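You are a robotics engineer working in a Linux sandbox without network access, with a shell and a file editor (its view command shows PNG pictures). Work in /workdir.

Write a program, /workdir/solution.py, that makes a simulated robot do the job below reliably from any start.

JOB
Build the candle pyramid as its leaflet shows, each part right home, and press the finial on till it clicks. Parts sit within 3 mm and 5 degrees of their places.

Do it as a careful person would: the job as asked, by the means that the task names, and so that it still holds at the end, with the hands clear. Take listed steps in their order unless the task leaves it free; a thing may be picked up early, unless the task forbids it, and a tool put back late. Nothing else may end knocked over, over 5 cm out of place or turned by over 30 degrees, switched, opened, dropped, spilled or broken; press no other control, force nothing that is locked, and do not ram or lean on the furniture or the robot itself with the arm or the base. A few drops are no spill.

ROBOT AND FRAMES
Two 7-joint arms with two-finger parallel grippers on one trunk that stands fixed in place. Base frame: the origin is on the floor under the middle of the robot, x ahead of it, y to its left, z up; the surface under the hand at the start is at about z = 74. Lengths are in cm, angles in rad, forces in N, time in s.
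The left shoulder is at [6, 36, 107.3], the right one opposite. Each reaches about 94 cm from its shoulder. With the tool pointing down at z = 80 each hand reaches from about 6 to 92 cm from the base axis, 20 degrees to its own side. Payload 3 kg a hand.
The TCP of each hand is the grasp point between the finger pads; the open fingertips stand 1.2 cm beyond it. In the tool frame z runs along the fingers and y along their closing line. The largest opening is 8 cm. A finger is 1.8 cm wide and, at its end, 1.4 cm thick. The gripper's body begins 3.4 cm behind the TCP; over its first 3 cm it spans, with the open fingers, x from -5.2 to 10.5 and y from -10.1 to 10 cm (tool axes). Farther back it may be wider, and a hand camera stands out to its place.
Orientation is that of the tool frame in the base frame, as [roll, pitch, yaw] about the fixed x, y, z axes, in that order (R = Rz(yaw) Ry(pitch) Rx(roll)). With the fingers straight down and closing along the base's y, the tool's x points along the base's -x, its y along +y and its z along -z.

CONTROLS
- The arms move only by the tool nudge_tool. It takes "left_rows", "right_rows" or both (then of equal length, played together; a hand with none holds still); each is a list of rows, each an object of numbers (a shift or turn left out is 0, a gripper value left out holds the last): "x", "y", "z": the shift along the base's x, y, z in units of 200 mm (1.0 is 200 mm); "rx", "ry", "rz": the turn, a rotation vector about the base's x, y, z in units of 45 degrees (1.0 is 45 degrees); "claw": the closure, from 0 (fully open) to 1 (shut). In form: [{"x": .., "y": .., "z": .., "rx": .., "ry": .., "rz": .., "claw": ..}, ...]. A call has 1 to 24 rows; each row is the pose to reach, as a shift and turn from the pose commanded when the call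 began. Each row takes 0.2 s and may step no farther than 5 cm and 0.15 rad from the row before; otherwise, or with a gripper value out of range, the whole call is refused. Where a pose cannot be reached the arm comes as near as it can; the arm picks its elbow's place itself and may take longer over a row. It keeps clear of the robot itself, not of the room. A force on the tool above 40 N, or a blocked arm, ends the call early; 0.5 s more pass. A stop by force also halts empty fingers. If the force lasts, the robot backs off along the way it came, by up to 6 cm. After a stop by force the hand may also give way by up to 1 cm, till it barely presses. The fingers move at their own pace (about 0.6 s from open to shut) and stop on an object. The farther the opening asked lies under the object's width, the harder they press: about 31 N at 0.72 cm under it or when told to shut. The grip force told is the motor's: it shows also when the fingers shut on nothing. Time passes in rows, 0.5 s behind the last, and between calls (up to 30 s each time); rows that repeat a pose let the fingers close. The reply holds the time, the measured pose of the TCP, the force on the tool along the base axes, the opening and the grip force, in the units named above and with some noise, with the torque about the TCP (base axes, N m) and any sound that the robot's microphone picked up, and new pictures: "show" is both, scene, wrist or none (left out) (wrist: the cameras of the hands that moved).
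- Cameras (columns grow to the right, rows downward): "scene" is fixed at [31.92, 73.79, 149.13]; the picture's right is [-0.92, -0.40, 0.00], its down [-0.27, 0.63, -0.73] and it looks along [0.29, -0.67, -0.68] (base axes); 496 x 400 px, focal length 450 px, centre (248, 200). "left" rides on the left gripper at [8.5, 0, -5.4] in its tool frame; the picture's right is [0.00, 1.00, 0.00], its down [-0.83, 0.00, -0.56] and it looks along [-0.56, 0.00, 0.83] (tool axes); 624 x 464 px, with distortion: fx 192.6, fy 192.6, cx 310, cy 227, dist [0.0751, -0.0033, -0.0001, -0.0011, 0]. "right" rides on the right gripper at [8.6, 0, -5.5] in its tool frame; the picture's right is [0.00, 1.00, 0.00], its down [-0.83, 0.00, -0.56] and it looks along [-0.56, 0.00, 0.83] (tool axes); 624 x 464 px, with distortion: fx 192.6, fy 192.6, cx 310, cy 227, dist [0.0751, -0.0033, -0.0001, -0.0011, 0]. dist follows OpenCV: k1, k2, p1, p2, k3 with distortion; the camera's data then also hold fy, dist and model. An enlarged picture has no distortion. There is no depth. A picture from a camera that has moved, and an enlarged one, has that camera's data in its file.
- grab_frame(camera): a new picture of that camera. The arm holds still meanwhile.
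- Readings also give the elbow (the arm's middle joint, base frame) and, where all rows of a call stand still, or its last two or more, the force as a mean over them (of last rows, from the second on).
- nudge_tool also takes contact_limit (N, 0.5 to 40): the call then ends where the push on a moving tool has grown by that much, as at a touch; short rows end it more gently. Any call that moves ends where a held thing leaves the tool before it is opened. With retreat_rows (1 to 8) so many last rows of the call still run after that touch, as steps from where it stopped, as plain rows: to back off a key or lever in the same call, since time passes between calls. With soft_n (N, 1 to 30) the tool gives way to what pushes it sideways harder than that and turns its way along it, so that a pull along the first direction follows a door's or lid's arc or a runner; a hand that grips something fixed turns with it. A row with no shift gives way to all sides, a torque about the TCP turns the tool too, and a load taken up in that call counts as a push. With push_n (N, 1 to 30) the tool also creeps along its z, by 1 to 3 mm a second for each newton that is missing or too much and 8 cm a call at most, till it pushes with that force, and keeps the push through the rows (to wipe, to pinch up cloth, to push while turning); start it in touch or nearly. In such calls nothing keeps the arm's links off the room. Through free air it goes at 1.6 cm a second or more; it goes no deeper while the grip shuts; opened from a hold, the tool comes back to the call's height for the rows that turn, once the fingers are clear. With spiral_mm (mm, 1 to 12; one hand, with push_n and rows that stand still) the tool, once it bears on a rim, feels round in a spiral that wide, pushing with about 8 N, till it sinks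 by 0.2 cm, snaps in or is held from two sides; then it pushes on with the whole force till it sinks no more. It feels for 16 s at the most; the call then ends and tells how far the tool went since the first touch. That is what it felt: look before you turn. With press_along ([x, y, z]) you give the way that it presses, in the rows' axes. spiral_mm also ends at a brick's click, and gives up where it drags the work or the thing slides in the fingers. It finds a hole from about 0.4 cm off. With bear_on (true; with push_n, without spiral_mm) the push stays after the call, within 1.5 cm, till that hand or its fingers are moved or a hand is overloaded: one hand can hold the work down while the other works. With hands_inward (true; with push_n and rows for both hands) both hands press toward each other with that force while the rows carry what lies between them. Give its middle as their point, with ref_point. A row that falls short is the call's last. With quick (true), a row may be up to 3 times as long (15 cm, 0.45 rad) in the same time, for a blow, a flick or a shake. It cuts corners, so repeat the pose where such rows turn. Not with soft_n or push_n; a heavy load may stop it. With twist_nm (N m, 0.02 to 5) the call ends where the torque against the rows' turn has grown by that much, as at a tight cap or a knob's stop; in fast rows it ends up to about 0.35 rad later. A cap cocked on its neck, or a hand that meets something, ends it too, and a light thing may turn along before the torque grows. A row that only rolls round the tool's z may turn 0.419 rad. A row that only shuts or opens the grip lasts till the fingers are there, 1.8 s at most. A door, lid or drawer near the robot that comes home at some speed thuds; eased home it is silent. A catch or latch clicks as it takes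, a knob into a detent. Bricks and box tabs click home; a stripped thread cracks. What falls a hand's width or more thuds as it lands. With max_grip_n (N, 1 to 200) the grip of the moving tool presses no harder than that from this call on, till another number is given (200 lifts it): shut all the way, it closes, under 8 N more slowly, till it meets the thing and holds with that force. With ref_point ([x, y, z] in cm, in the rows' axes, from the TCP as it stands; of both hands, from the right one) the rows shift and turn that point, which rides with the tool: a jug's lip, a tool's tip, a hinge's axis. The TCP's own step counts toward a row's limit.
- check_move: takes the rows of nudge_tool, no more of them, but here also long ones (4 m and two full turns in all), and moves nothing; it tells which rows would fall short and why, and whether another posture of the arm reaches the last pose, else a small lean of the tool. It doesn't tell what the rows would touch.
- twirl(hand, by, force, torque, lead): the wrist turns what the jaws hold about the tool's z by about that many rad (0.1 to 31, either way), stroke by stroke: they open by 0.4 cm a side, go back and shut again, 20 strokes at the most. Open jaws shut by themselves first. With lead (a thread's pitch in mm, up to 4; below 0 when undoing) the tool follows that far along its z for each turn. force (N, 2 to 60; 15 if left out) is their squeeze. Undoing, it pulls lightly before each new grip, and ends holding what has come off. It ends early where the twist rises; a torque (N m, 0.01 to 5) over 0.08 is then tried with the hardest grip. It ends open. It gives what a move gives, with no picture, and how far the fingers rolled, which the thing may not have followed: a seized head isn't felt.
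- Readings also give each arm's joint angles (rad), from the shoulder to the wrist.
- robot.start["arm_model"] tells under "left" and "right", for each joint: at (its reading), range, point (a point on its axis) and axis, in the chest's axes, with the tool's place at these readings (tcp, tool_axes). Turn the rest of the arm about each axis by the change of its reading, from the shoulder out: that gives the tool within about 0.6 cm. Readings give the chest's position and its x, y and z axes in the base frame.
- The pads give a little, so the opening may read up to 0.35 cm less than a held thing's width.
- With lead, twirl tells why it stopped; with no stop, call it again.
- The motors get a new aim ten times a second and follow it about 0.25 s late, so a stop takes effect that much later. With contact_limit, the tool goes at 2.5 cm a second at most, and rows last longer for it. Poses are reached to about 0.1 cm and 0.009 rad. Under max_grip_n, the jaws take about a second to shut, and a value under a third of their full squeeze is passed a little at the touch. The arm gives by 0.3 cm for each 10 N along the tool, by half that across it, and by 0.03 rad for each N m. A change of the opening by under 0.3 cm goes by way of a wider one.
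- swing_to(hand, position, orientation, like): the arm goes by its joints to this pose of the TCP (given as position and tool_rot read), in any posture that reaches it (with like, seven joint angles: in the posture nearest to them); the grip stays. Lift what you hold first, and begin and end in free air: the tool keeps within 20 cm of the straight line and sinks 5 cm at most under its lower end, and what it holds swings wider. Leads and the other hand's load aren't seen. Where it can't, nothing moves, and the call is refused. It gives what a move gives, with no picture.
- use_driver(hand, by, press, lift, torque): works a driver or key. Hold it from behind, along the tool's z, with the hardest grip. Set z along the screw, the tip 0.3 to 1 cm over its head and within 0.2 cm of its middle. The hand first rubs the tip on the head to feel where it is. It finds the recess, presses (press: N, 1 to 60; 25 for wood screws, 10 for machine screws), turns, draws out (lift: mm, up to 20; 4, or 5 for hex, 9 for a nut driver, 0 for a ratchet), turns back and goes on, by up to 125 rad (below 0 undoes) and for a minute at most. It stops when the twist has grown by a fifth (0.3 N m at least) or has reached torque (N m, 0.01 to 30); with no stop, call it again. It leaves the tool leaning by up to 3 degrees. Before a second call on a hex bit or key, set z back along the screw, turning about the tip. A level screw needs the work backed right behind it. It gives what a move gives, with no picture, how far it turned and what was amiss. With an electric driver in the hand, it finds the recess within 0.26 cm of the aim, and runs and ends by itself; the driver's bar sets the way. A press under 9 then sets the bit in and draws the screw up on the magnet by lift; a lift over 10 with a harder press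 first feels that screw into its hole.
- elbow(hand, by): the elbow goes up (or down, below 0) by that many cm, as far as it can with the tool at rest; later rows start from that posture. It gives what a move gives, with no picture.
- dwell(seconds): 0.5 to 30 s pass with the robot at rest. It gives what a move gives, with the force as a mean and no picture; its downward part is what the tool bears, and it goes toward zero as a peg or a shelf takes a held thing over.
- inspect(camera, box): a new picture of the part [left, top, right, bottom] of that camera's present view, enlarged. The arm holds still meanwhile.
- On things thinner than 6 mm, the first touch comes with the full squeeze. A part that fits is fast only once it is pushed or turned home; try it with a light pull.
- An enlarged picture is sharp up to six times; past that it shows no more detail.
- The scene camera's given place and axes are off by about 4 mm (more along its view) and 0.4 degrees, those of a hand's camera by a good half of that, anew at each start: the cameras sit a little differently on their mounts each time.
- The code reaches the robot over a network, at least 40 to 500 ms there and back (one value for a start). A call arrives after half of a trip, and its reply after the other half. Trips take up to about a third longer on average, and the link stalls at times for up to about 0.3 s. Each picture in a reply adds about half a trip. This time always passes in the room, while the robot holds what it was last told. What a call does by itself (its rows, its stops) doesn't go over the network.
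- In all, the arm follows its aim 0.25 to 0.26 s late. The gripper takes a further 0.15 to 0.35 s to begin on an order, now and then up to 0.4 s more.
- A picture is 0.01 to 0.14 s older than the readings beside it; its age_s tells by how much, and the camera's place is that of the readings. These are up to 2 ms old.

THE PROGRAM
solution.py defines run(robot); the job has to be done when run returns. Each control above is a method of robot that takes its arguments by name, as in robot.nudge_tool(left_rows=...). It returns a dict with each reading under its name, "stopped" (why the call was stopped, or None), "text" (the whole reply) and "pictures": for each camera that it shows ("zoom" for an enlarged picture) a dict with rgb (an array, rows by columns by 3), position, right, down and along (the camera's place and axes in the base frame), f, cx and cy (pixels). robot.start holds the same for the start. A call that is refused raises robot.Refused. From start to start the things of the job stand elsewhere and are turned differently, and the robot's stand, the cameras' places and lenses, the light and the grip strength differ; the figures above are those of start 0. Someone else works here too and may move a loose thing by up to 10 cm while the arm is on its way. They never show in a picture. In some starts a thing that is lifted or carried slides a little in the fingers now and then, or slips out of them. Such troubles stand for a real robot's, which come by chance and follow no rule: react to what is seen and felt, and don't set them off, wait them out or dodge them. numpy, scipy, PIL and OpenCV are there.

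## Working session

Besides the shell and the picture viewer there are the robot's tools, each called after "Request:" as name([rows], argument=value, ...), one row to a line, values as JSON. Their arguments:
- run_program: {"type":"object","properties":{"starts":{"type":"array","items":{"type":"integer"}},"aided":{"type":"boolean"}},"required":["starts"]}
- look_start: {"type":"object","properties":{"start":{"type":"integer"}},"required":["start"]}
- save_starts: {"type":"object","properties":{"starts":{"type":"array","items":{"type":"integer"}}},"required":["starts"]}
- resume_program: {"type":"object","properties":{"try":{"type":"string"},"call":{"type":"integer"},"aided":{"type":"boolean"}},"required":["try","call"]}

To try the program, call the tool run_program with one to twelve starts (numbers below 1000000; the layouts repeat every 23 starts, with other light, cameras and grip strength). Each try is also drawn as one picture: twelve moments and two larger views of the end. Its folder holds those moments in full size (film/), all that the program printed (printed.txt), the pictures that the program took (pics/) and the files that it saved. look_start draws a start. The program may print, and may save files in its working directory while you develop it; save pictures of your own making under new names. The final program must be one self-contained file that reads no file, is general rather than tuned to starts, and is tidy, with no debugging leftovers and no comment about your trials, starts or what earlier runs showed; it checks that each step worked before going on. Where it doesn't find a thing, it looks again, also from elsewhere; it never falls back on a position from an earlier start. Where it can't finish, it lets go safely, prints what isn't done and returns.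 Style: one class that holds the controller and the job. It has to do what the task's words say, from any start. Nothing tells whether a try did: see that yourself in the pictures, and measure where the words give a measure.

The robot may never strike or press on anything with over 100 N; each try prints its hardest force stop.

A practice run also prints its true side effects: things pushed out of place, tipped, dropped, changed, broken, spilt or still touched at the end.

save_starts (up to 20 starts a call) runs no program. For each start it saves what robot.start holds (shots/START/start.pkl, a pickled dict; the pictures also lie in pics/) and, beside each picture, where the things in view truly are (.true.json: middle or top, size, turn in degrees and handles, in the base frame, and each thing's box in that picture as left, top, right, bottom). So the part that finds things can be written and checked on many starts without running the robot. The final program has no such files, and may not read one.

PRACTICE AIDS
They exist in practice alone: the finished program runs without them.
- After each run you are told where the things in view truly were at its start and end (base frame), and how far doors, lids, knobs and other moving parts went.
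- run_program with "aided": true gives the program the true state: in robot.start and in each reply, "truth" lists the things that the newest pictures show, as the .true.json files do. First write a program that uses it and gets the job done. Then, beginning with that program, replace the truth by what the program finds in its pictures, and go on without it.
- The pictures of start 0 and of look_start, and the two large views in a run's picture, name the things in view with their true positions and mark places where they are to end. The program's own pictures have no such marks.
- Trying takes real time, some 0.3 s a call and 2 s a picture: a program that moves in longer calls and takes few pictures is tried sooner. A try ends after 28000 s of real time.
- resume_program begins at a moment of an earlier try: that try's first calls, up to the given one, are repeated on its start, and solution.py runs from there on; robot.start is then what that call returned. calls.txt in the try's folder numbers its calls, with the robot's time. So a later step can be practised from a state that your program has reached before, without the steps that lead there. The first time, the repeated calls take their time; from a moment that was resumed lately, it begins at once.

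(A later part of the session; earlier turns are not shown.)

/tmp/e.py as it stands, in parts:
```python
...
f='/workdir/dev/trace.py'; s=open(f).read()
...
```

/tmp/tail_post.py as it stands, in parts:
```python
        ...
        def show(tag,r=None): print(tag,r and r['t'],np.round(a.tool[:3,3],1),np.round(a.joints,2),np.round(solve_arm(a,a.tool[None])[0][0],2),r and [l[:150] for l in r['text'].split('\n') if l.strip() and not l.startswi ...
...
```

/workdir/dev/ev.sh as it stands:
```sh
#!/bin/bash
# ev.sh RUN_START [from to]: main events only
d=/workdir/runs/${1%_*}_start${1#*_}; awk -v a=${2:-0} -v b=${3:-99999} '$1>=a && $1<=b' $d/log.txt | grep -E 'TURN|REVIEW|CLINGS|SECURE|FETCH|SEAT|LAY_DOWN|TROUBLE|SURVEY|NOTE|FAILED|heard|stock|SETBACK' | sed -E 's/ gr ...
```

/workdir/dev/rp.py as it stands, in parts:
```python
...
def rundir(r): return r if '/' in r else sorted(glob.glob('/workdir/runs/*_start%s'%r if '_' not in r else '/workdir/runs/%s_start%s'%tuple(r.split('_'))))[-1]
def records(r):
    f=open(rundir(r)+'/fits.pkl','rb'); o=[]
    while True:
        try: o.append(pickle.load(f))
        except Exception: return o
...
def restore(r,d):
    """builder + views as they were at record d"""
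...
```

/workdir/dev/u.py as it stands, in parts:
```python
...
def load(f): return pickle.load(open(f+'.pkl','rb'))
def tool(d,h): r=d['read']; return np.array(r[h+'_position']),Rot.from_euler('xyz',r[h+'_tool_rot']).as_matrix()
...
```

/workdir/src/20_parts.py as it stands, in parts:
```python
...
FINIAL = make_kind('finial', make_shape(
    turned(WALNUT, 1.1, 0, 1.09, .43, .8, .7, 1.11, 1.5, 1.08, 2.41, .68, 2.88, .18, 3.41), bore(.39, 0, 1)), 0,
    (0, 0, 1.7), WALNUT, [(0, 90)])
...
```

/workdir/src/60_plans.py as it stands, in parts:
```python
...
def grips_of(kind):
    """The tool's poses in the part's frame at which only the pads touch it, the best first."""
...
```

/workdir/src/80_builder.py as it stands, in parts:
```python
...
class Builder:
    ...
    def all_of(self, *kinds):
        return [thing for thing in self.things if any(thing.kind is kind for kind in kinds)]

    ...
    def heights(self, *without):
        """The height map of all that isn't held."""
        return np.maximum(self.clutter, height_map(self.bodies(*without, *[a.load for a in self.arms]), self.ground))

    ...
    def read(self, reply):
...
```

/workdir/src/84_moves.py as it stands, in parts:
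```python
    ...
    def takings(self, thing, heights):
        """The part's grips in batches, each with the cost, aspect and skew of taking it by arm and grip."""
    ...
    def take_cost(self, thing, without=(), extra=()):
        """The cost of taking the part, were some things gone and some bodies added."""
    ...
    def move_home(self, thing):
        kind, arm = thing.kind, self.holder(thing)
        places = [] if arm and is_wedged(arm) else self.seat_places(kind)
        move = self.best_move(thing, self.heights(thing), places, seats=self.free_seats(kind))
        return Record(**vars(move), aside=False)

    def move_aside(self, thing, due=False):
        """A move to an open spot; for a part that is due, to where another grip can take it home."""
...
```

Request:
run_program(starts=[138,140,141,142,143,145,148,150,155,156,158,159])

```text
start 138: the program ran to its end; ended at 1208 s after 723 calls; force stops 0; side effects: none; picture: runs/027_start138/film.png
truly, at the start (base frame, cm): pyramid base middle [66.0, 10.0, 76.6], turned -90.0 degrees; turntable middle [64.7, 42.2, 83.4], turned -71.0 degrees; wooden fir tree middle [63.1, 23.9, 77.0], turned -2.0 degrees; wooden toadstool middle [49.3, 40.0, 77.2], turned 90.0 degrees; wooden acorn middle [51.1, 17.4, 76.6], turned 68.0 degrees; candle middle [77.3, 46.9, 78.1], turned -93.0 degrees; candle middle [77.0, 41.4, 78.1], turned -93.0 degrees; candle middle [76.6, 35.9, 78.1], turned -93.0 degrees; candle middle [76.3, 30.4, 78.1], turned -93.0 degrees; turned pillar middle [63.8, 31.2, 81.9], turned -93.0 degrees; turned pillar middle [69.8, 30.8, 81.9], turned -93.0 degrees; bridge bar middle [73.9, -27.9, 75.6], turned 132.0 degrees; vane hub middle [60.1, -41.6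, 74.9], turned 46.0 degrees; vane middle [46.1, -18.8, 75.1], turned -138.0 degrees; vane middle [56.2, -12.5, 76.7], turned -90.0 degrees; vane middle [71.8, -12.4, 75.6], turned 156.0 degrees
truly, at the end (base frame, cm): pyramid base middle [66.0, 10.0, 76.6], turned -90.0 degrees; turntable middle [66.0, 10.0, 84.9], turned 148.0 degrees; wooden fir tree middle [68.2, 13.4, 80.2], turned 56.0 degrees; wooden toadstool middle [62.0, 10.2, 79.5], turned 11.0 degrees; wooden acorn middle [67.9, 6.5, 79.8], turned -171.0 degrees; candle middle [59.4, 15.6, 79.6], turned 177.0 degrees; candle middle [59.4, 4.5, 79.6], turned 2.0 degrees; candle middle [72.6, 4.4, 79.6], turned 0.0 degrees; candle middle [72.6, 15.6, 79.6], turned -56.0 degrees; turned pillar middle [66.0, 17.8, 81.7], turned -120.0 degrees; turned pillar middle [66.0, 2.3, 81.7], turned -137.0 degrees; bridge bar middle [66.0, 10.0, 87.9], turned 90.0 degrees; vane hub middle [66.0, 10.0, 91.4], turned -168.0 degrees; vane middle [59.1, 8.6, 92.3], turned -168.0 degrees; vane middle [72.8, 11.5, 92.3], turned 12.0 degrees; vane middle [63.8, 3.3, 92.3], turned -108.0 degrees
Setback: no grip brings the finial home
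Setback: no grip brings the finial home
Setback: no grip brings the finial home
CUT stuck
t 1208 cpu 254

start 140: the program ran to its end; ended at 1293 s after 684 calls; force stops 0; side effects: none; picture: runs/027_start140/film.png
truly, at the start (base frame, cm): pyramid base middle [64.7, 9.3, 76.6], turned -169.0 degrees; turntable middle [93.3, 25.8, 82.5], turned 150.0 degrees; wooden fir tree middle [45.1, 31.9, 77.0], turned 121.0 degrees; wooden toadstool middle [64.5, 38.1, 77.2], turned 115.0 degrees; wooden acorn middle [69.8, 40.0, 77.5], turned -37.0 degrees; candle middle [76.0, 46.0, 78.1], turned -90.0 degrees; candle middle [76.0, 40.5, 78.1], turned -90.0 degrees; candle middle [76.0, 35.0, 78.1], turned -90.0 degrees; candle middle [76.0, 29.5, 78.1], turned -90.0 degrees; turned pillar middle [63.5, 29.5, 81.9], turned -90.0 degrees; turned pillar middle [69.5, 29.5, 81.9], turned -90.0 degrees; bridge bar middle [72.9, -32.9, 75.3], turned 143.0 degrees; vane hub middle [54.7, -36.3, 74.9], turned 50.0 degrees; vane middle [51.0, -12.5, 76.7], turned -90.0 degrees; vane middle [56.2, -12.5, 76.7], turned -90.0 degrees; vane middle [61.4, -12.5, 76.7], turned -90.0 degrees
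truly, at the end (base frame, cm): pyramid base middle [64.7, 9.3, 76.6], turned -169.0 degrees; turntable middle [64.7, 9.3, 84.9], turned -20.0 degrees; wooden fir tree middle [63.3, 5.6, 80.2], turned -168.0 degrees; wooden toadstool middle [68.6, 10.0, 79.5], turned 21.0 degrees; wooden acorn middle [62.1, 12.4, 79.8], turned -77.0 degrees; candle middle [58.1, 14.8, 79.6], turned 10.0 degrees; candle middle [60.5, 1.8, 79.6], turned 44.0 degrees; candle middle [69.0, 16.8, 79.6], turned 40.0 degrees; candle middle [71.3, 3.8, 79.6], turned -33.0 degrees; turned pillar middle [57.0, 7.9, 81.7], turned -67.0 degrees; turned pillar middle [72.3, 10.8, 81.7], turned 40.0 degrees; bridge bar middle [64.7, 9.3, 87.9], turned 11.0 degrees; vane hub middle [64.7, 9.3, 91.4], turned 0.0 degrees; vane middle [57.7, 9.4, 92.3], turned 180.0 degrees; vane middle [61.2, 15.4, 92.3], turned 120.0 degrees; vane middle [71.7, 9.3, 92.3], turned 0.0 degrees
The pyramid is built.
t 1293 cpu 179

start 141: the program ran to its end; ended at 1425 s after 690 calls; force stops 0; side effects: none; picture: runs/027_start141/film.png
truly, at the start (base frame, cm): pyramid base middle [66.2, 6.4, 76.6], turned -83.0 degrees; turntable middle [65.5, 37.5, 83.4], turned -90.0 degrees; wooden fir tree middle [52.6, 44.7, 77.9], turned 31.0 degrees; wooden toadstool middle [83.6, 35.9, 75.3], turned 114.0 degrees; wooden acorn middle [56.3, 22.8, 77.5], turned 116.0 degrees; candle middle [76.0, 41.0, 78.1], turned -90.0 degrees; candle middle [76.0, 35.5, 78.1], turned -90.0 degrees; candle middle [76.0, 30.0, 78.1], turned -90.0 degrees; candle middle [76.0, 24.5, 78.1], turned -90.0 degrees; turned pillar middle [63.5, 24.5, 81.9], turned -90.0 degrees; turned pillar middle [69.5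, 24.5, 81.9], turned -90.0 degrees; bridge bar middle [69.5, -30.0, 75.6], turned 0.0 degrees; vane hub middle [66.3, -46.4, 74.9], turned -124.0 degrees; vane middle [48.4, -2.0, 74.7], turned -73.0 degrees; vane middle [56.2, -17.5, 76.7], turned -90.0 degrees; vane middle [61.4, -17.5, 76.7], turned -90.0 degrees
truly, at the end (base frame, cm): pyramid base middle [66.2, 6.4, 76.6], turned -83.0 degrees; turntable middle [66.2, 6.4, 84.9], turned -113.0 degrees; wooden fir tree middle [69.4, 8.8, 80.2], turned 25.0 degrees; wooden toadstool middle [62.5, 8.0, 79.5], turned 99.0 degrees; wooden acorn middle [66.7, 2.4, 79.8], turned -99.0 degrees; candle middle [59.0, 11.1, 79.6], turned 128.0 degrees; candle middle [72.1, 12.7, 79.6], turned 132.0 degrees; candle middle [73.5, 1.8, 79.6], turned -64.0 degrees; candle middle [60.4, 0.1, 79.6], turned -110.0 degrees; turned pillar middle [67.2, -1.4, 81.7], turned -39.0 degrees; turned pillar middle [65.2, 14.1, 81.7], turned 98.0 degrees; bridge bar middle [66.2, 6.4, 87.9], turned 98.0 degrees; vane hub middle [66.2, 6.4, 91.4], turned 123.0 degrees; vane middle [73.2, 6.8, 92.3], turned 3.0 degrees; vane middle [69.3, 12.7, 92.3], turned 63.0 degrees; vane middle [70.1, 0.6, 92.3], turned -57.0 degrees
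The pyramid is built.
t 1425 cpu 428

start 142: the program ran to its end; ended at 1376 s after 708 calls; force stops 0; side effects: none; picture: runs/027_start142/film.png
truly, at the start (base frame, cm): pyramid base middle [70.4, 8.8, 76.6], turned -86.0 degrees; turntable middle [65.6, 43.1, 83.4], turned -14.0 degrees; wooden fir tree middle [54.9, 32.8, 77.9], turned 13.0 degrees; wooden toadstool middle [87.2, 34.5, 76.3], turned 76.0 degrees; wooden acorn middle [90.4, 25.9, 76.6], turned 58.0 degrees; candle middle [81.0, 46.0, 78.1], turned -90.0 degrees; candle middle [81.0, 40.5, 78.1], turned -90.0 degrees; candle middle [81.0, 35.0, 78.1], turned -90.0 degrees; candle middle [81.0, 29.5, 78.1], turned -90.0 degrees; turned pillar middle [68.5, 29.5, 81.9], turned -90.0 degrees; turned pillar middle [74.5, 29.5, 81.9], turned -90.0 degrees; bridge bar middle [75.7, -24.8, 75.6], turned 21.0 degrees; vane hub middle [61.1, -35.4, 74.9], turned -142.0 degrees; vane middle [55.5, -16.6, 75.6], turned -92.0 degrees; vane middle [61.2, -12.5, 76.7], turned -90.0 degrees; vane middle [50.8, 16.5, 74.7], turned 69.0 degrees
truly, at the end (base frame, cm): pyramid base middle [70.4, 8.8, 76.6], turned -87.0 degrees; turntable middle [70.4, 8.8, 84.9], turned -25.0 degrees; wooden fir tree middle [74.4, 9.2, 80.2], turned -70.0 degrees; wooden toadstool middle [68.1, 12.1, 79.5], turned -33.0 degrees; wooden acorn middle [68.7, 5.1, 79.8], turned -116.0 degrees; candle middle [77.3, 3.6, 79.6], turned 20.0 degrees; candle middle [63.5, 13.9, 79.6], turned -26.0 degrees; candle middle [64.1, 2.9, 79.6], turned 63.0 degrees; candle middle [76.6, 14.6, 79.6], turned -56.0 degrees; turned pillar middle [70.8, 1.0, 81.7], turned -162.0 degrees; turned pillar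 middle [69.9, 16.5, 81.7], turned -136.0 degrees; bridge bar middle [70.4, 8.8, 87.9], turned 93.0 degrees; vane hub middle [70.4, 8.8, 91.4], turned 108.0 degrees; vane middle [77.3, 7.4, 92.3], turned -12.0 degrees; vane middle [72.6, 2.1, 92.3], turned -72.0 degrees; vane middle [63.5, 10.2, 92.3], turned 168.0 degrees
The pyramid is built.
t 1376 cpu 338

start 143: the program ran to its end; ended at 1309 s after 723 calls; force stops 0; side effects: none; picture: runs/027_start143/film.png
truly, at the start (base frame, cm): pyramid base middle [75.1, -0.2, 76.6], turned 93.0 degrees; turntable middle [92.9, 25.5, 82.5], turned -61.0 degrees; wooden fir tree middle [54.3, 6.9, 77.0], turned -39.0 degrees; wooden toadstool middle [54.5, 17.3, 77.2], turned -51.0 degrees; wooden acorn middle [76.4, 30.4, 77.5], turned 85.0 degrees; candle middle [81.0, 36.0, 78.1], turned -90.0 degrees; candle middle [81.0, 30.5, 78.1], turned -90.0 degrees; candle middle [81.0, 25.0, 78.1], turned -90.0 degrees; candle middle [81.0, 19.5, 78.1], turned -90.0 degrees; turned pillar middle [68.5, 19.5, 81.9], turned -90.0 degrees; turned pillar middle [74.5, 19.5, 81.9], turned -90.0 degrees; bridge bar middle [74.5, -35.0, 75.6], turned 0.0 degrees; vane hub middle [66.6, -43.7, 74.9], turned 167.0 degrees; vane middle [53.7, -26.9, 75.2], turned 169.0 degrees; vane middle [50.8, -4.8, 74.5], turned 145.0 degrees; vane middle [55.7, -40.0, 75.0], turned -35.0 degrees
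truly, at the end (base frame, cm): pyramid base middle [75.0, -0.2, 76.6], turned 93.0 degrees; turntable middle [75.1, -0.2, 84.9], turned 109.0 degrees; wooden fir tree middle [74.3, -4.1, 80.2], turned -77.0 degrees; wooden toadstool middle [78.8, 1.2, 79.5], turned -167.0 degrees; wooden acorn middle [72.1, 2.4, 79.8], turned 119.0 degrees; candle middle [81.8, -5.4, 79.6], turned -141.0 degrees; candle middle [81.3, 5.6, 79.6], turned 159.0 degrees; candle middle [68.6, -6.0, 79.6], turned 64.0 degrees; candle middle [68.3, 5.0, 79.6], turned 3.0 degrees; turned pillar middle [75.4, -8.0, 81.7], turned -11.0 degrees; turned pillar middle [74.7, 7.6, 81.7], turned 62.0 degrees; bridge bar middle [75.1, -0.2, 87.9], turned 93.0 degrees; vane hub middle [75.1, -0.2, 91.4], turned -158.0 degrees; vane middle [80.6, -4.5, 92.3], turned -38.0 degrees; vane middle [69.6, 4.2, 92.3], turned 142.0 degrees; vane middle [76.1, 6.8, 92.3], turned 82.0 degrees
The pyramid is built.
t 1309 cpu 313

start 145: the program ran to its end; ended at 1249 s after 748 calls; force stops 0; side effects: none; picture: runs/027_start145/film.png
truly, at the start (base frame, cm): pyramid base middle [76.2, 1.7, 76.6], turned -87.0 degrees; turntable middle [69.9, 31.7, 83.4], turned -157.0 degrees; wooden fir tree middle [62.9, 46.3, 77.0], turned 55.0 degrees; wooden toadstool middle [59.1, 11.7, 75.3], turned 15.0 degrees; wooden acorn middle [60.0, 2.9, 76.6], turned 79.0 degrees; candle middle [86.0, 36.0, 78.1], turned -90.0 degrees; candle middle [86.0, 30.5, 78.1], turned -90.0 degrees; candle middle [86.0, 25.0, 78.1], turned -90.0 degrees; candle middle [86.0, 19.5, 78.1], turned -90.0 degrees; turned pillar middle [73.5, 19.5, 81.9], turned -90.0 degrees; turned pillar middle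 [79.5, 19.5, 81.9], turned -90.0 degrees; bridge bar middle [60.1, -40.5, 75.6], turned -91.0 degrees; vane hub middle [81.3, -48.7, 74.9], turned -42.0 degrees; vane middle [61.0, -22.5, 76.7], turned -90.0 degrees; vane middle [66.2, -22.5, 76.7], turned -90.0 degrees; vane middle [71.4, -22.5, 76.7], turned -90.0 degrees
truly, at the end (base frame, cm): pyramid base middle [76.2, 1.7, 76.6], turned -87.0 degrees; turntable middle [76.2, 1.7, 84.9], turned -164.0 degrees; wooden fir tree middle [75.1, 5.6, 80.2], turned -147.0 degrees; wooden toadstool middle [73.5, -1.1, 79.5], turned -167.0 degrees; wooden acorn middle [80.1, 0.8, 79.8], turned 103.0 degrees; candle middle [83.2, -3.4, 79.6], turned -13.0 degrees; candle middle [82.5, 7.7, 79.6], turned -71.0 degrees; candle middle [70.0, -4.1, 79.6], turned -86.0 degrees; candle middle [69.3, 6.8, 79.6], turned -144.0 degrees; turned pillar middle [75.8, 9.5, 81.7], turned -148.0 degrees; turned pillar middle [76.7, -6.1, 81.7], turned 64.0 degrees; bridge bar middle [76.2, 1.7, 87.9], turned -86.0 degrees; vane hub middle [76.2, 1.8, 91.4], turned 19.0 degrees; vane middle [82.9, 4.0, 92.3], turned 19.0 degrees; vane middle [81.5, -2.8, 92.3], turned -41.0 degrees; vane middle [74.9, -5.1, 92.3], turned -101.0 degrees
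The pyramid is built.
t 1249 cpu 245

start 148: the program ran to its end; ended at 1582 s after 801 calls; force stops 0; side effects: none; picture: runs/027_start148/film.png
truly, at the start (base frame, cm): pyramid base middle [66.0, 10.0, 76.6], turned -90.0 degrees; turntable middle [64.3, 43.6, 83.4], turned -2.0 degrees; wooden fir tree middle [49.4, 45.2, 77.9], turned -42.0 degrees; wooden toadstool middle [87.9, 37.1, 76.3], turned 75.0 degrees; wooden acorn middle [58.4, 33.0, 77.5], turned -150.0 degrees; candle middle [76.0, 46.0, 78.1], turned -90.0 degrees; candle middle [76.0, 40.5, 78.1], turned -90.0 degrees; candle middle [76.0, 35.0, 78.1], turned -90.0 degrees; candle middle [76.0, 29.5, 78.1], turned -90.0 degrees; turned pillar middle [63.5, 29.5, 81.9], turned -90.0 degrees; turned pillar middle [69.5, 29.5, 81.9], turned -90.0 degrees; bridge bar middle [69.5, -25.0, 75.6], turned 0.0 degrees; vane hub middle [51.3, -36.2, 74.9], turned 88.0 degrees; vane middle [66.3, -34.9, 74.7], turned -148.0 degrees; vane middle [45.3, 1.6, 74.5], turned -149.0 degrees; vane middle [61.4, -12.5, 76.7], turned -90.0 degrees
truly, at the end (base frame, cm): pyramid base middle [66.0, 10.0, 76.6], turned -90.0 degrees; turntable middle [66.0, 10.0, 84.9], turned 78.0 degrees; wooden fir tree middle [69.9, 9.2, 80.2], turned -55.0 degrees; wooden toadstool middle [64.8, 13.9, 79.5], turned -23.0 degrees; wooden acorn middle [63.3, 7.1, 79.8], turned -77.0 degrees; candle middle [59.4, 15.6, 79.6], turned 14.0 degrees; candle middle [59.4, 4.5, 79.6], turned -76.0 degrees; candle middle [72.6, 4.5, 79.6], turned 15.0 degrees; candle middle [72.6, 15.6, 79.6], turned -48.0 degrees; turned pillar middle [66.0, 17.8, 81.7], turned 48.0 degrees; turned pillar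 middle [66.0, 2.2, 81.7], turned -45.0 degrees; bridge bar middle [66.0, 10.0, 87.9], turned 90.0 degrees; vane hub middle [66.0, 10.0, 91.4], turned 80.0 degrees; vane middle [72.7, 12.4, 92.3], turned 20.0 degrees; vane middle [60.7, 14.6, 92.3], turned 140.0 degrees; vane middle [71.4, 5.5, 92.3], turned -40.0 degrees
Setback: the toadstool is not where it was expected
The pyramid is built.
t 1582 cpu 337

start 150: the program ran to its end; ended at 1538 s after 797 calls; force stops 0; side effects: none; picture: runs/027_start150/film.png
truly, at the start (base frame, cm): pyramid base middle [72.8, 13.0, 76.6], turned -180.0 degrees; turntable middle [75.5, 47.5, 83.4], turned -90.0 degrees; wooden fir tree middle [56.8, 39.9, 77.0], turned -118.0 degrees; wooden toadstool middle [92.8, 37.5, 76.3], turned -156.0 degrees; wooden acorn middle [64.3, 51.4, 77.5], turned 97.0 degrees; candle middle [86.0, 51.0, 78.1], turned -90.0 degrees; candle middle [86.0, 45.5, 78.1], turned -90.0 degrees; candle middle [86.0, 40.0, 78.1], turned -90.0 degrees; candle middle [86.0, 34.5, 78.1], turned -90.0 degrees; turned pillar middle [73.5, 34.5, 81.9], turned -90.0 degrees; turned pillar middle [79.5, 34.5, 81.9], turned -90.0 degrees; bridge bar middle [77.4, -25.6, 75.5], turned -110.0 degrees; vane hub middle [66.8, -33.3, 74.9], turned -38.0 degrees; vane middle [61.5, -7.2, 76.7], turned -90.0 degrees; vane middle [66.7, -7.2, 76.7], turned -90.0 degrees; vane middle [71.9, -7.3, 76.7], turned -90.0 degrees
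truly, at the end (base frame, cm): pyramid base middle [72.8, 13.0, 76.6], turned -180.0 degrees; turntable middle [72.8, 13.0, 84.9], turned 60.0 degrees; wooden fir tree middle [76.2, 11.0, 80.2], turned 170.0 degrees; wooden toadstool middle [72.8, 17.0, 79.5], turned 105.0 degrees; wooden acorn middle [69.3, 11.1, 79.8], turned -92.0 degrees; candle middle [78.4, 6.4, 79.6], turned -91.0 degrees; candle middle [67.3, 19.6, 79.6], turned 164.0 degrees; candle middle [67.2, 6.4, 79.6], turned 97.0 degrees; candle middle [78.3, 19.6, 79.6], turned 88.0 degrees; turned pillar middle [80.6, 13.1, 81.7], turned -89.0 degrees; turned pillar middle [65.0, 13.0, 81.7], turned -45.0 degrees; bridge bar middle [72.8, 13.0, 87.9], turned 0.0 degrees; vane hub middle [72.8, 13.0, 91.4], turned 152.0 degrees; vane middle [72.5, 20.0, 92.3], turned 92.0 degrees; vane middle [78.7, 16.7, 92.3], turned 32.0 degrees; vane middle [66.9, 9.3, 92.3], turned -148.0 degrees
The pyramid is built.
t 1538 cpu 332

start 155: the program ran to its end; ended at 1261 s after 749 calls; force stops 0; side effects: none; picture: runs/027_start155/film.png
truly, at the start (base frame, cm): pyramid base middle [70.2, 10.1, 76.6], turned -88.0 degrees; turntable middle [91.5, 43.1, 82.5], turned -107.0 degrees; wooden fir tree middle [60.6, 47.8, 77.9], turned 178.0 degrees; wooden toadstool middle [71.4, 40.4, 77.2], turned -171.0 degrees; wooden acorn middle [56.4, 25.2, 77.5], turned 164.0 degrees; candle middle [81.0, 46.0, 78.1], turned -90.0 degrees; candle middle [81.0, 40.5, 78.1], turned -90.0 degrees; candle middle [81.0, 35.0, 78.1], turned -90.0 degrees; candle middle [81.0, 29.5, 78.1], turned -90.0 degrees; turned pillar middle [68.5, 29.5, 81.9], turned -90.0 degrees; turned pillar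 middle [74.5, 29.5, 81.9], turned -90.0 degrees; bridge bar middle [75.4, -22.3, 75.6], turned -3.0 degrees; vane hub middle [69.8, -38.5, 74.9], turned 140.0 degrees; vane middle [49.4, -13.5, 74.7], turned -90.0 degrees; vane middle [61.2, -12.5, 76.7], turned -90.0 degrees; vane middle [66.4, -12.5, 76.7], turned -90.0 degrees
truly, at the end (base frame, cm): pyramid base middle [70.2, 10.1, 76.6], turned -88.0 degrees; turntable middle [70.3, 10.1, 84.9], turned -106.0 degrees; wooden fir tree middle [73.2, 12.9, 80.2], turned -163.0 degrees; wooden toadstool middle [66.4, 11.2, 79.5], turned -119.0 degrees; wooden acorn middle [71.2, 6.2, 79.8], turned -76.0 degrees; candle middle [63.8, 4.4, 79.6], turned -105.0 degrees; candle middle [63.4, 15.4, 79.6], turned -148.0 degrees; candle middle [77.0, 4.8, 79.6], turned -136.0 degrees; candle middle [76.7, 15.8, 79.6], turned -118.0 degrees; turned pillar middle [70.0, 17.9, 81.7], turned -89.0 degrees; turned pillar middle [70.5, 2.3, 81.7], turned 33.0 degrees; bridge bar middle [70.3, 10.1, 87.9], turned -88.0 degrees; vane hub middle [70.2, 10.1, 91.4], turned 77.0 degrees; vane middle [75.4, 5.3, 92.3], turned -43.0 degrees; vane middle [77.0, 12.2, 92.3], turned 17.0 degrees; vane middle [65.1, 14.9, 92.3], turned 137.0 degrees
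The pyramid is built.
t 1261 cpu 226

start 156: the program ran to its end; ended at 1166 s after 672 calls; force stops 1, the hardest at 40 N; side effects: none; picture: runs/027_start156/film.png
truly, at the start (base frame, cm): pyramid base middle [65.2, 9.3, 76.6], turned -89.0 degrees; turntable middle [91.5, 40.4, 82.5], turned 71.0 degrees; wooden fir tree middle [50.2, 56.4, 75.0], turned 126.0 degrees; wooden toadstool middle [57.5, 54.0, 76.3], turned 124.0 degrees; wooden acorn middle [54.0, 48.3, 77.5], turned -176.0 degrees; candle middle [76.0, 46.0, 78.1], turned -90.0 degrees; candle middle [76.0, 40.5, 78.1], turned -90.0 degrees; candle middle [76.0, 35.0, 78.1], turned -90.0 degrees; candle middle [76.0, 29.5, 78.1], turned -90.0 degrees; turned pillar middle [63.5, 29.5, 81.9], turned -90.0 degrees; turned pillar middle [69.5, 29.5, 81.9], turned -90.0 degrees; bridge bar middle [70.4, -29.0, 75.6], turned 111.0 degrees; vane hub middle [51.6, -39.3, 74.9], turned -33.0 degrees; vane middle [50.0, -12.4, 76.7], turned -90.0 degrees; vane middle [55.2, -12.4, 76.7], turned -90.0 degrees; vane middle [48.4, 4.0, 74.7], turned 79.0 degrees
truly, at the end (base frame, cm): pyramid base middle [65.2, 9.3, 76.6], turned -89.0 degrees; turntable middle [65.3, 9.3, 84.9], turned -119.0 degrees; wooden fir tree middle [68.7, 11.4, 80.2], turned 62.0 degrees; wooden toadstool middle [61.8, 11.3, 79.5], turned 167.0 degrees; wooden acorn middle [65.3, 5.3, 79.8], turned -173.0 degrees; candle middle [58.6, 14.7, 79.6], turned -164.0 degrees; candle middle [71.9, 3.9, 79.6], turned -89.0 degrees; candle middle [71.7, 15.0, 79.6], turned 104.0 degrees; candle middle [58.8, 3.7, 79.6], turned -119.0 degrees; turned pillar middle [65.0, 17.1, 81.7], turned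 16.0 degrees; turned pillar middle [65.4, 1.5, 81.7], turned -89.0 degrees; bridge bar middle [65.2, 9.3, 87.9], turned 91.0 degrees; vane hub middle [65.2, 9.3, 91.4], turned -162.0 degrees; vane middle [66.7, 16.2, 92.3], turned 78.0 degrees; vane middle [70.4, 4.6, 92.3], turned -42.0 degrees; vane middle [60.0, 14.0, 92.3], turned 138.0 degrees
The pyramid is built.
t 1166 cpu 330

start 158: the program ran to its end; ended at 1125 s after 674 calls; force stops 0; side effects: none; picture: runs/027_start158/film.png
truly, at the start (base frame, cm): pyramid base middle [67.1, 3.6, 76.6], turned -85.0 degrees; turntable middle [86.8, 25.1, 82.5], turned 97.0 degrees; wooden fir tree middle [65.1, 37.1, 77.9], turned 44.0 degrees; wooden toadstool middle [72.2, 36.5, 77.2], turned 71.0 degrees; wooden acorn middle [58.1, 35.2, 77.5], turned -22.0 degrees; candle middle [76.0, 41.0, 78.1], turned -90.0 degrees; candle middle [76.0, 35.5, 78.1], turned -90.0 degrees; candle middle [76.0, 30.0, 78.1], turned -90.0 degrees; candle middle [76.0, 24.5, 78.1], turned -90.0 degrees; turned pillar middle [63.5, 24.5, 81.9], turned -90.0 degrees; turned pillar middle [69.5, 24.5, 81.9], turned -90.0 degrees; bridge bar middle [62.6, -40.3, 75.3], turned -125.0 degrees; vane hub middle [50.0, 9.5, 74.9], turned 70.0 degrees; vane middle [47.0, -21.5, 75.1], turned 54.0 degrees; vane middle [54.8, -17.6, 76.7], turned -93.0 degrees; vane middle [60.0, -17.9, 76.7], turned -93.0 degrees
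truly, at the end (base frame, cm): pyramid base middle [67.1, 3.6, 76.6], turned -84.0 degrees; turntable middle [67.2, 3.7, 84.9], turned -84.0 degrees; wooden fir tree middle [63.2, 3.3, 80.2], turned 111.0 degrees; wooden toadstool middle [69.5, 0.4, 79.5], turned -67.0 degrees; wooden acorn middle [68.8, 7.3, 79.8], turned -115.0 degrees; candle middle [74.2, -1.3, 79.6], turned -161.0 degrees; candle middle [61.1, -2.5, 79.6], turned -88.0 degrees; candle middle [60.1, 8.5, 79.6], turned 21.0 degrees; candle middle [73.2, 9.7, 79.6], turned -55.0 degrees; turned pillar middle [67.9, -4.1, 81.7], turned -67.0 degrees; turned pillar middle [66.4, 11.4, 81.7], turned 36.0 degrees; bridge bar middle [67.2, 3.7, 87.9], turned -84.0 degrees; vane hub middle [67.1, 3.7, 91.4], turned -82.0 degrees; vane middle [68.0, -3.3, 92.3], turned -82.0 degrees; vane middle [60.6, 6.3, 92.3], turned 158.0 degrees; vane middle [72.7, 8.0, 92.3], turned 38.0 degrees
The pyramid is built.
t 1125 cpu 250

start 159: the program ran to its end; ended at 1492 s after 714 calls; force stops 0; side effects: none; picture: runs/027_start159/film.png
truly, at the start (base frame, cm): pyramid base middle [65.0, 10.5, 76.6], turned -91.0 degrees; turntable middle [85.8, 26.0, 82.9], turned 7.0 degrees; wooden fir tree middle [66.8, 41.2, 77.9], turned -131.0 degrees; wooden toadstool middle [49.3, 22.6, 76.3], turned 83.0 degrees; wooden acorn middle [57.3, 48.6, 77.5], turned -95.0 degrees; candle middle [76.0, 46.0, 78.1], turned -90.0 degrees; candle middle [76.0, 40.5, 78.1], turned -90.0 degrees; candle middle [76.0, 35.0, 78.1], turned -90.0 degrees; candle middle [76.0, 29.5, 78.1], turned -90.0 degrees; turned pillar middle [63.5, 29.5, 81.9], turned -90.0 degrees; turned pillar middle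 [69.5, 29.5, 81.9], turned -90.0 degrees; bridge bar middle [67.5, -33.8, 75.3], turned -69.0 degrees; vane hub middle [50.1, -36.4, 74.9], turned -109.0 degrees; vane middle [51.0, -20.2, 75.6], turned -82.0 degrees; vane middle [46.1, 10.5, 74.7], turned -98.0 degrees; vane middle [61.4, -12.5, 76.7], turned -90.0 degrees
truly, at the end (base frame, cm): pyramid base middle [65.1, 10.5, 76.6], turned -91.0 degrees; turntable middle [65.1, 10.5, 84.9], turned -166.0 degrees; wooden fir tree middle [68.9, 9.4, 80.2], turned -77.0 degrees; wooden toadstool middle [64.1, 14.4, 79.5], turned 40.0 degrees; wooden acorn middle [62.1, 7.8, 79.8], turned 145.0 degrees; candle middle [58.5, 16.2, 79.6], turned -150.0 degrees; candle middle [58.4, 5.1, 79.6], turned -60.0 degrees; candle middle [71.6, 4.9, 79.6], turned 118.0 degrees; candle middle [71.8, 16.0, 79.6], turned 84.0 degrees; turned pillar middle [64.9, 2.7, 81.7], turned -17.0 degrees; turned pillar middle [65.2, 18.4, 81.7], turned -46.0 degrees; bridge bar middle [65.1, 10.6, 87.9], turned 89.0 degrees; vane hub middle [65.1, 10.5, 91.4], turned 104.0 degrees; vane middle [63.4, 17.4, 92.3], turned 104.0 degrees; vane middle [66.8, 3.7, 92.3], turned -76.0 degrees; vane middle [71.8, 8.6, 92.3], turned -16.0 degrees
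The pyramid is built.
t 1492 cpu 380
```

```bash
cd /workdir; dev/ev.sh 027_138 900 1300 | cut -c1-170 | head -50; grep " finial None" runs/027_start138/log.txt | cut -c1-120; grep -n "fit#.*finial" runs/027_start138/log.txt | cut -c1-200 | tail -12
```

```text
 901.9   NOTE vane 3 off [0. 0. 0.] 0.0 deg
 901.9 FETCH vane left cost 4.3 seat 0  goal (64.05 9.67 92.52 | -2.4 -0.9 -168.1)
 919.3 SEAT vane left cost 1.5 seat 4  goal (66.63 11.98 92.55 | 2.0 -1.7 71.9)
 941.5   NOTE vane 4 off [0. 0. 0.] 0.0 deg
 941.5 FETCH vane right cost 4.6 seat 0  goal (64.09 9.71 92.49 | -1.8 -1.5 -168.8)
 959.8 SEAT vane right cost 1.2 seat 5  goal (64.74 11.60 92.52 | 0.4 -2.3 131.2)
 991.7   NOTE vane 5 off [0. 0. 0.] 0.0 deg
 991.7 FETCH vane left cost 2.3 seat 0  goal (64.04 9.65 92.46 | -0.8 -2.1 -169.4)
1016.0 SEAT vane left cost 1.2 seat 0  goal (64.04 9.65 92.46 | -0.8 -2.1 -169.4)
1040.4   NOTE vane 0 off [0. 0. 0.] 0.0 deg
1040.4 SETBACK ('no grip brings the finial home') 
1040.4 SURVEY
1086.5 REVIEW
1086.5 stock#240 missing []
1086.5 SETBACK ('no grip brings the finial home') 
1086.5 SURVEY
1146.8 REVIEW
1146.8 stock#264 missing []
1146.8 SETBACK ('no grip brings the finial home') 
1146.8 SURVEY
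1208.2 REVIEW
1208.2 stock#288 missing []
1208.2 SETBACK ('no grip brings the finial home') 
  80.0 c33      finial None (51.75 -2.70 75.19 | -88.9 83.3 -4.0)
1086.5 c666      finial None (51.74 -2.70 75.21 | -85.4 83.1 -0.1)
1146.8 c692      finial None (51.76 -2.60 75.22 | -90.9 83.1 -6.6)
1208.2 c723      finial None (51.74 -2.68 75.20 | -85.1 83.0 -0.3)
44:  64.7 c28   fit#23 finial loose OK ['0.50/0.56', '0.51/0.56'] sh 3.3 d [ 0.02 -0.1   0.05] [-0.3 -0.  -0.3] (51.75 -2.70 75.19 | -88.9 83.3 -4.0)
694:1086.5 c666   fit#239 finial loose OK ['0.53/0.62', '0.54/0.62'] sh 4.3 d [-0.01 -0.    0.02] [ 0.4 -0.1  0.4] (51.74 -2.70 75.21 | -85.4 83.1 -0.1)
766:1146.8 c692   fit#263 finial loose OK ['0.48/0.50', '0.35/0.40', '0.49/0.52'] sh 1.0 d [0.02 0.11 0.01] [-0.7  0.  -1. ] (51.76 -2.60 75.22 | -90.9 83.1 -6.6)
844:1208.2 c723   fit#287 finial loose OK ['0.56/0.60'] sh 3.0 d [-0.02 -0.09 -0.02] [ 0.7 -0.2  0.5] (51.74 -2.68 75.20 | -85.1 83.0 -0.3)
```

View /workdir/runs/027_start138/film.png

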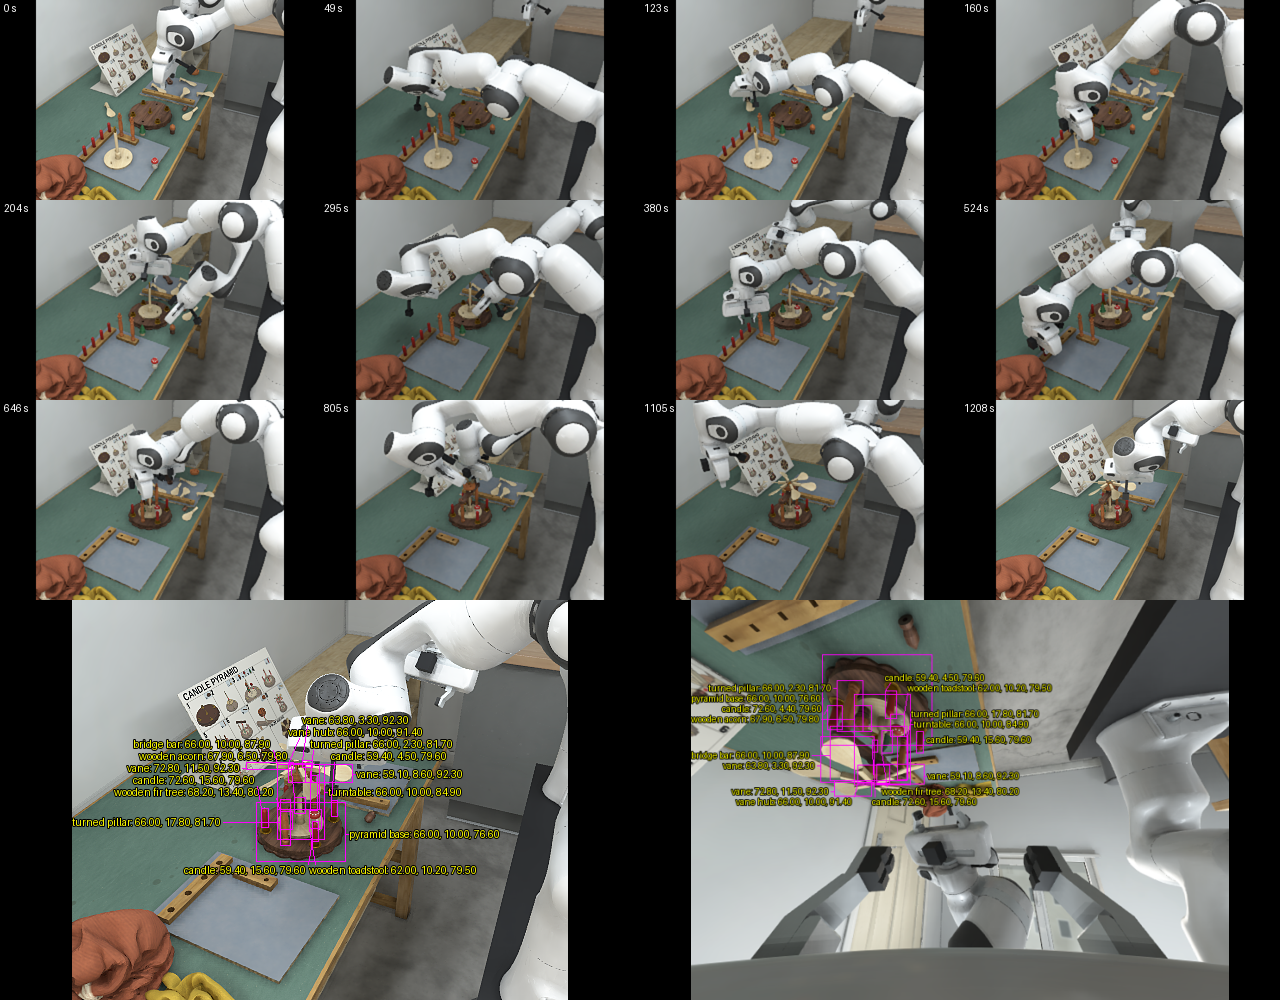

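```bash
cd /workdir && export OMP_NUM_THREADS=1 && cat > dev/t_plan.py <<'EOF'
"""t_plan.py RUN record# : builder in the state of that record, for planning"""
exec(open('/workdir/dev/rp.py').read().split("if __name__")[0])
def state(r,n,lay=-1):
    d=records(r)[n]; d=dict(d,views=[]); b,_=restore(r,d)
    l=sorted(glob.glob(rundir(r)+'/lay*.pkl'))[lay]; x=pickle.load(open(l,'rb')); b.clutter=x['clutter']; b.table=x['table']; return b
def say(m): return 'inf' if m.cost==np.inf else '%s %s cost %.1f grip %s goal %s'%(m.thing.kind.name,m.arm.name,m.cost,show(m.grip.tool),show(m.goal) if hasattr(m,'goal') else '')
EOF
cat > /tmp/t.py <<'EOF'
exec(open('/workdir/dev/t_plan.py').read())
b=state('027_138',240); f=b.all_of(FINIAL)[0]
print(show(f.place),'take',b.take_cost(f),len(grips_of(FINIAL)))
print('home',say(b.move_home(f))); print('aside',say(b.move_aside(f))); print('due',say(b.move_aside(f,True)))
for batch in b.takings(f,b.heights(f)):
    for k,g in enumerate(batch.grips):
        if batch.costs[:,k].min()<99: print(show(g.tool),round(g.cost,1),batch.costs[:,k])
print([ (round(np.degrees(np.arcsin(g.tool[0,2]))),round(g.cost,1)) for g in grips_of(FINIAL)])
EOF
python /tmp/t.py
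```

```text
(51.74 -2.70 75.21 | -85.4 83.1 -0.1) take inf 184
home inf
aside inf
due inf
[(0, np.float64(0.0)), (6, np.float64(0.2)), (-6, np.float64(0.2)), (12, np.float64(0.3)), (-12, np.float64(0.3)), (0, np.float64(0.4)), (18, np.float64(0.5)), (-18, np.float64(0.5)), (6, np.float64(0.6)), (-6, np.float64(0.6)), (24, np.float64(0.6)), (-24, np.float64(0.6)), (12, np.float64(0.7)), (-12, np.float64(0.7)), (30, np.float64(0.8)), (-30, np.float64(0.8)), (0, np.float64(0.8)), (18, np.float64(0.9)), (-18, np.float64(0.9)), (6, np.float64(1.0)), (-6, np.float64(1.0)), (38, np.float64(1.0)), (-38, np.float64(1.0)), (24, np.float64(1.0)), (-24, np.float64(1.0)), (12, np.float64(1.1)), (-12, np.float64(1.1)), (30, np.float64(1.2)), (-30, np.float64(1.2)), (0, np.float64(1.2)), (46, np.float64(1.2)), (-46, np.float64(1.2)), (18, np.float64(1.3)), (-18, np.float64(1.3)), (6, np.float64(1.4)), (-6, np.float64(1.4)), (38, np.float64(1.4)), (-38, np.float64(1.4)), (24, np.float64(1.4)), (-24, np.float64(1.4)), (55, np.float64(1.4)), (-55, np.float64(1.4)), (12, np.float64(1.5)), (-12, np.float64(1.5)), (30, np.float64(1.6)), (-30, np.float64(1.6)), (46, np.float64(1.6)), (-46, np.float64(1.6)), (18, np.float64(1.7)), (-18, np.float64(1.7)), (65, np.float64(1.7)), (-65, np.float64(1.7)), (38, np.float64(1.8)), (-38, np.float64(1.8)), (24, np.float64(1.8)), (-24, np.float64(1.8)), (55, np.float64(1.8)), (-55, np.float64(1.8)), (30, np.float64(2.0)), (-30, np.float64(2.0)), (46, np.float64(2.0)), (-46, np.float64(2.0)), (77, np.float64(2.0)), (-77, np.float64(2.0)), (65, np.float64(2.1)), (-65, np.float64(2.1)), (38, np.float64(2.2)), (-38, np.float64(2.2)), (55, np.float64(2.2)), (-55, np.float64(2.2)), (90, np.float64(2.4)), (-90, np.float64(2.4)), (46, np.float64(2.4)), (-46, np.float64(2.4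)), (77, np.float64(2.4)), (-77, np.float64(2.4)), (65, np.float64(2.5)), (-65, np.float64(2.5)), (55, np.float64(2.6)), (-55, np.float64(2.6)), (90, np.float64(2.8)), (-90, np.float64(2.8)), (77, np.float64(2.8)), (-77, np.float64(2.8)), (65, np.float64(2.9)), (-65, np.float64(2.9)), (0, np.float64(3.0)), (0, np.float64(3.0)), (90, np.float64(3.2)), (-90, np.float64(3.2)), (6, np.float64(3.2)), (6, np.float64(3.2)), (-6, np.float64(3.2)), (-6, np.float64(3.2)), (77, np.float64(3.2)), (-77, np.float64(3.2)), (12, np.float64(3.3)), (12, np.float64(3.3)), (-12, np.float64(3.3)), (-12, np.float64(3.3)), (18, np.float64(3.5)), (18, np.float64(3.5)), (-18, np.float64(3.5)), (-18, np.float64(3.5)), (90, np.float64(3.6)), (-90, np.float64(3.6)), (24, np.float64(3.6)), (24, np.float64(3.6)), (-24, np.float64(3.6)), (-24, np.float64(3.6)), (30, np.float64(3.8)), (30, np.float64(3.8)), (-30, np.float64(3.8)), (-30, np.float64(3.8)), (0, np.float64(3.8)), (0, np.float64(3.8)), (6, np.float64(4.0)), (6, np.float64(4.0)), (-6, np.float64(4.0)), (-6, np.float64(4.0)), (38, np.float64(4.0)), (38, np.float64(4.0)), (-38, np.float64(4.0)), (-38, np.float64(4.0)), (12, np.float64(4.1)), (12, np.float64(4.1)), (-12, np.float64(4.1)), (-12, np.float64(4.1)), (46, np.float64(4.2)), (46, np.float64(4.2)), (-46, np.float64(4.2)), (-46, np.float64(4.2)), (18, np.float64(4.3)), (18, np.float64(4.3)), (-18, np.float64(4.3)), (-18, np.float64(4.3)), (24, np.float64(4.4)), (24, np.float64(4.4)), (-24, np.float64(4.4)), (-24, np.float64(4.4)), (55, np.float64(4.4)), (55, np.float64(4.4)), (-55, np.float64(4.4)), (-55, np.float64(4.4)), (30, np.float64(4.6)), (30, np.float64(4.6)), (-30, np.float64(4.6)), (-30, np.float64(4.6)), (65, np.float64(4.7)), (65, np.float64(4.7)), (-65, np.float64(4.7)), (-65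, np.float64(4.7)), (38, np.float64(4.8)), (38, np.float64(4.8)), (-38, np.float64(4.8)), (-38, np.float64(4.8)), (46, np.float64(5.0)), (46, np.float64(5.0)), (-46, np.float64(5.0)), (-46, np.float64(5.0)), (77, np.float64(5.0)), (77, np.float64(5.0)), (-77, np.float64(5.0)), (-77, np.float64(5.0)), (55, np.float64(5.2)), (55, np.float64(5.2)), (-55, np.float64(5.2)), (-55, np.float64(5.2)), (90, np.float64(5.4)), (90, np.float64(5.4)), (-90, np.float64(5.4)), (-90, np.float64(5.4)), (65, np.float64(5.5)), (65, np.float64(5.5)), (-65, np.float64(5.5)), (-65, np.float64(5.5)), (77, np.float64(5.8)), (77, np.float64(5.8)), (-77, np.float64(5.8)), (-77, np.float64(5.8)), (90, np.float64(6.2)), (90, np.float64(6.2)), (-90, np.float64(6.2)), (-90, np.float64(6.2))]
```

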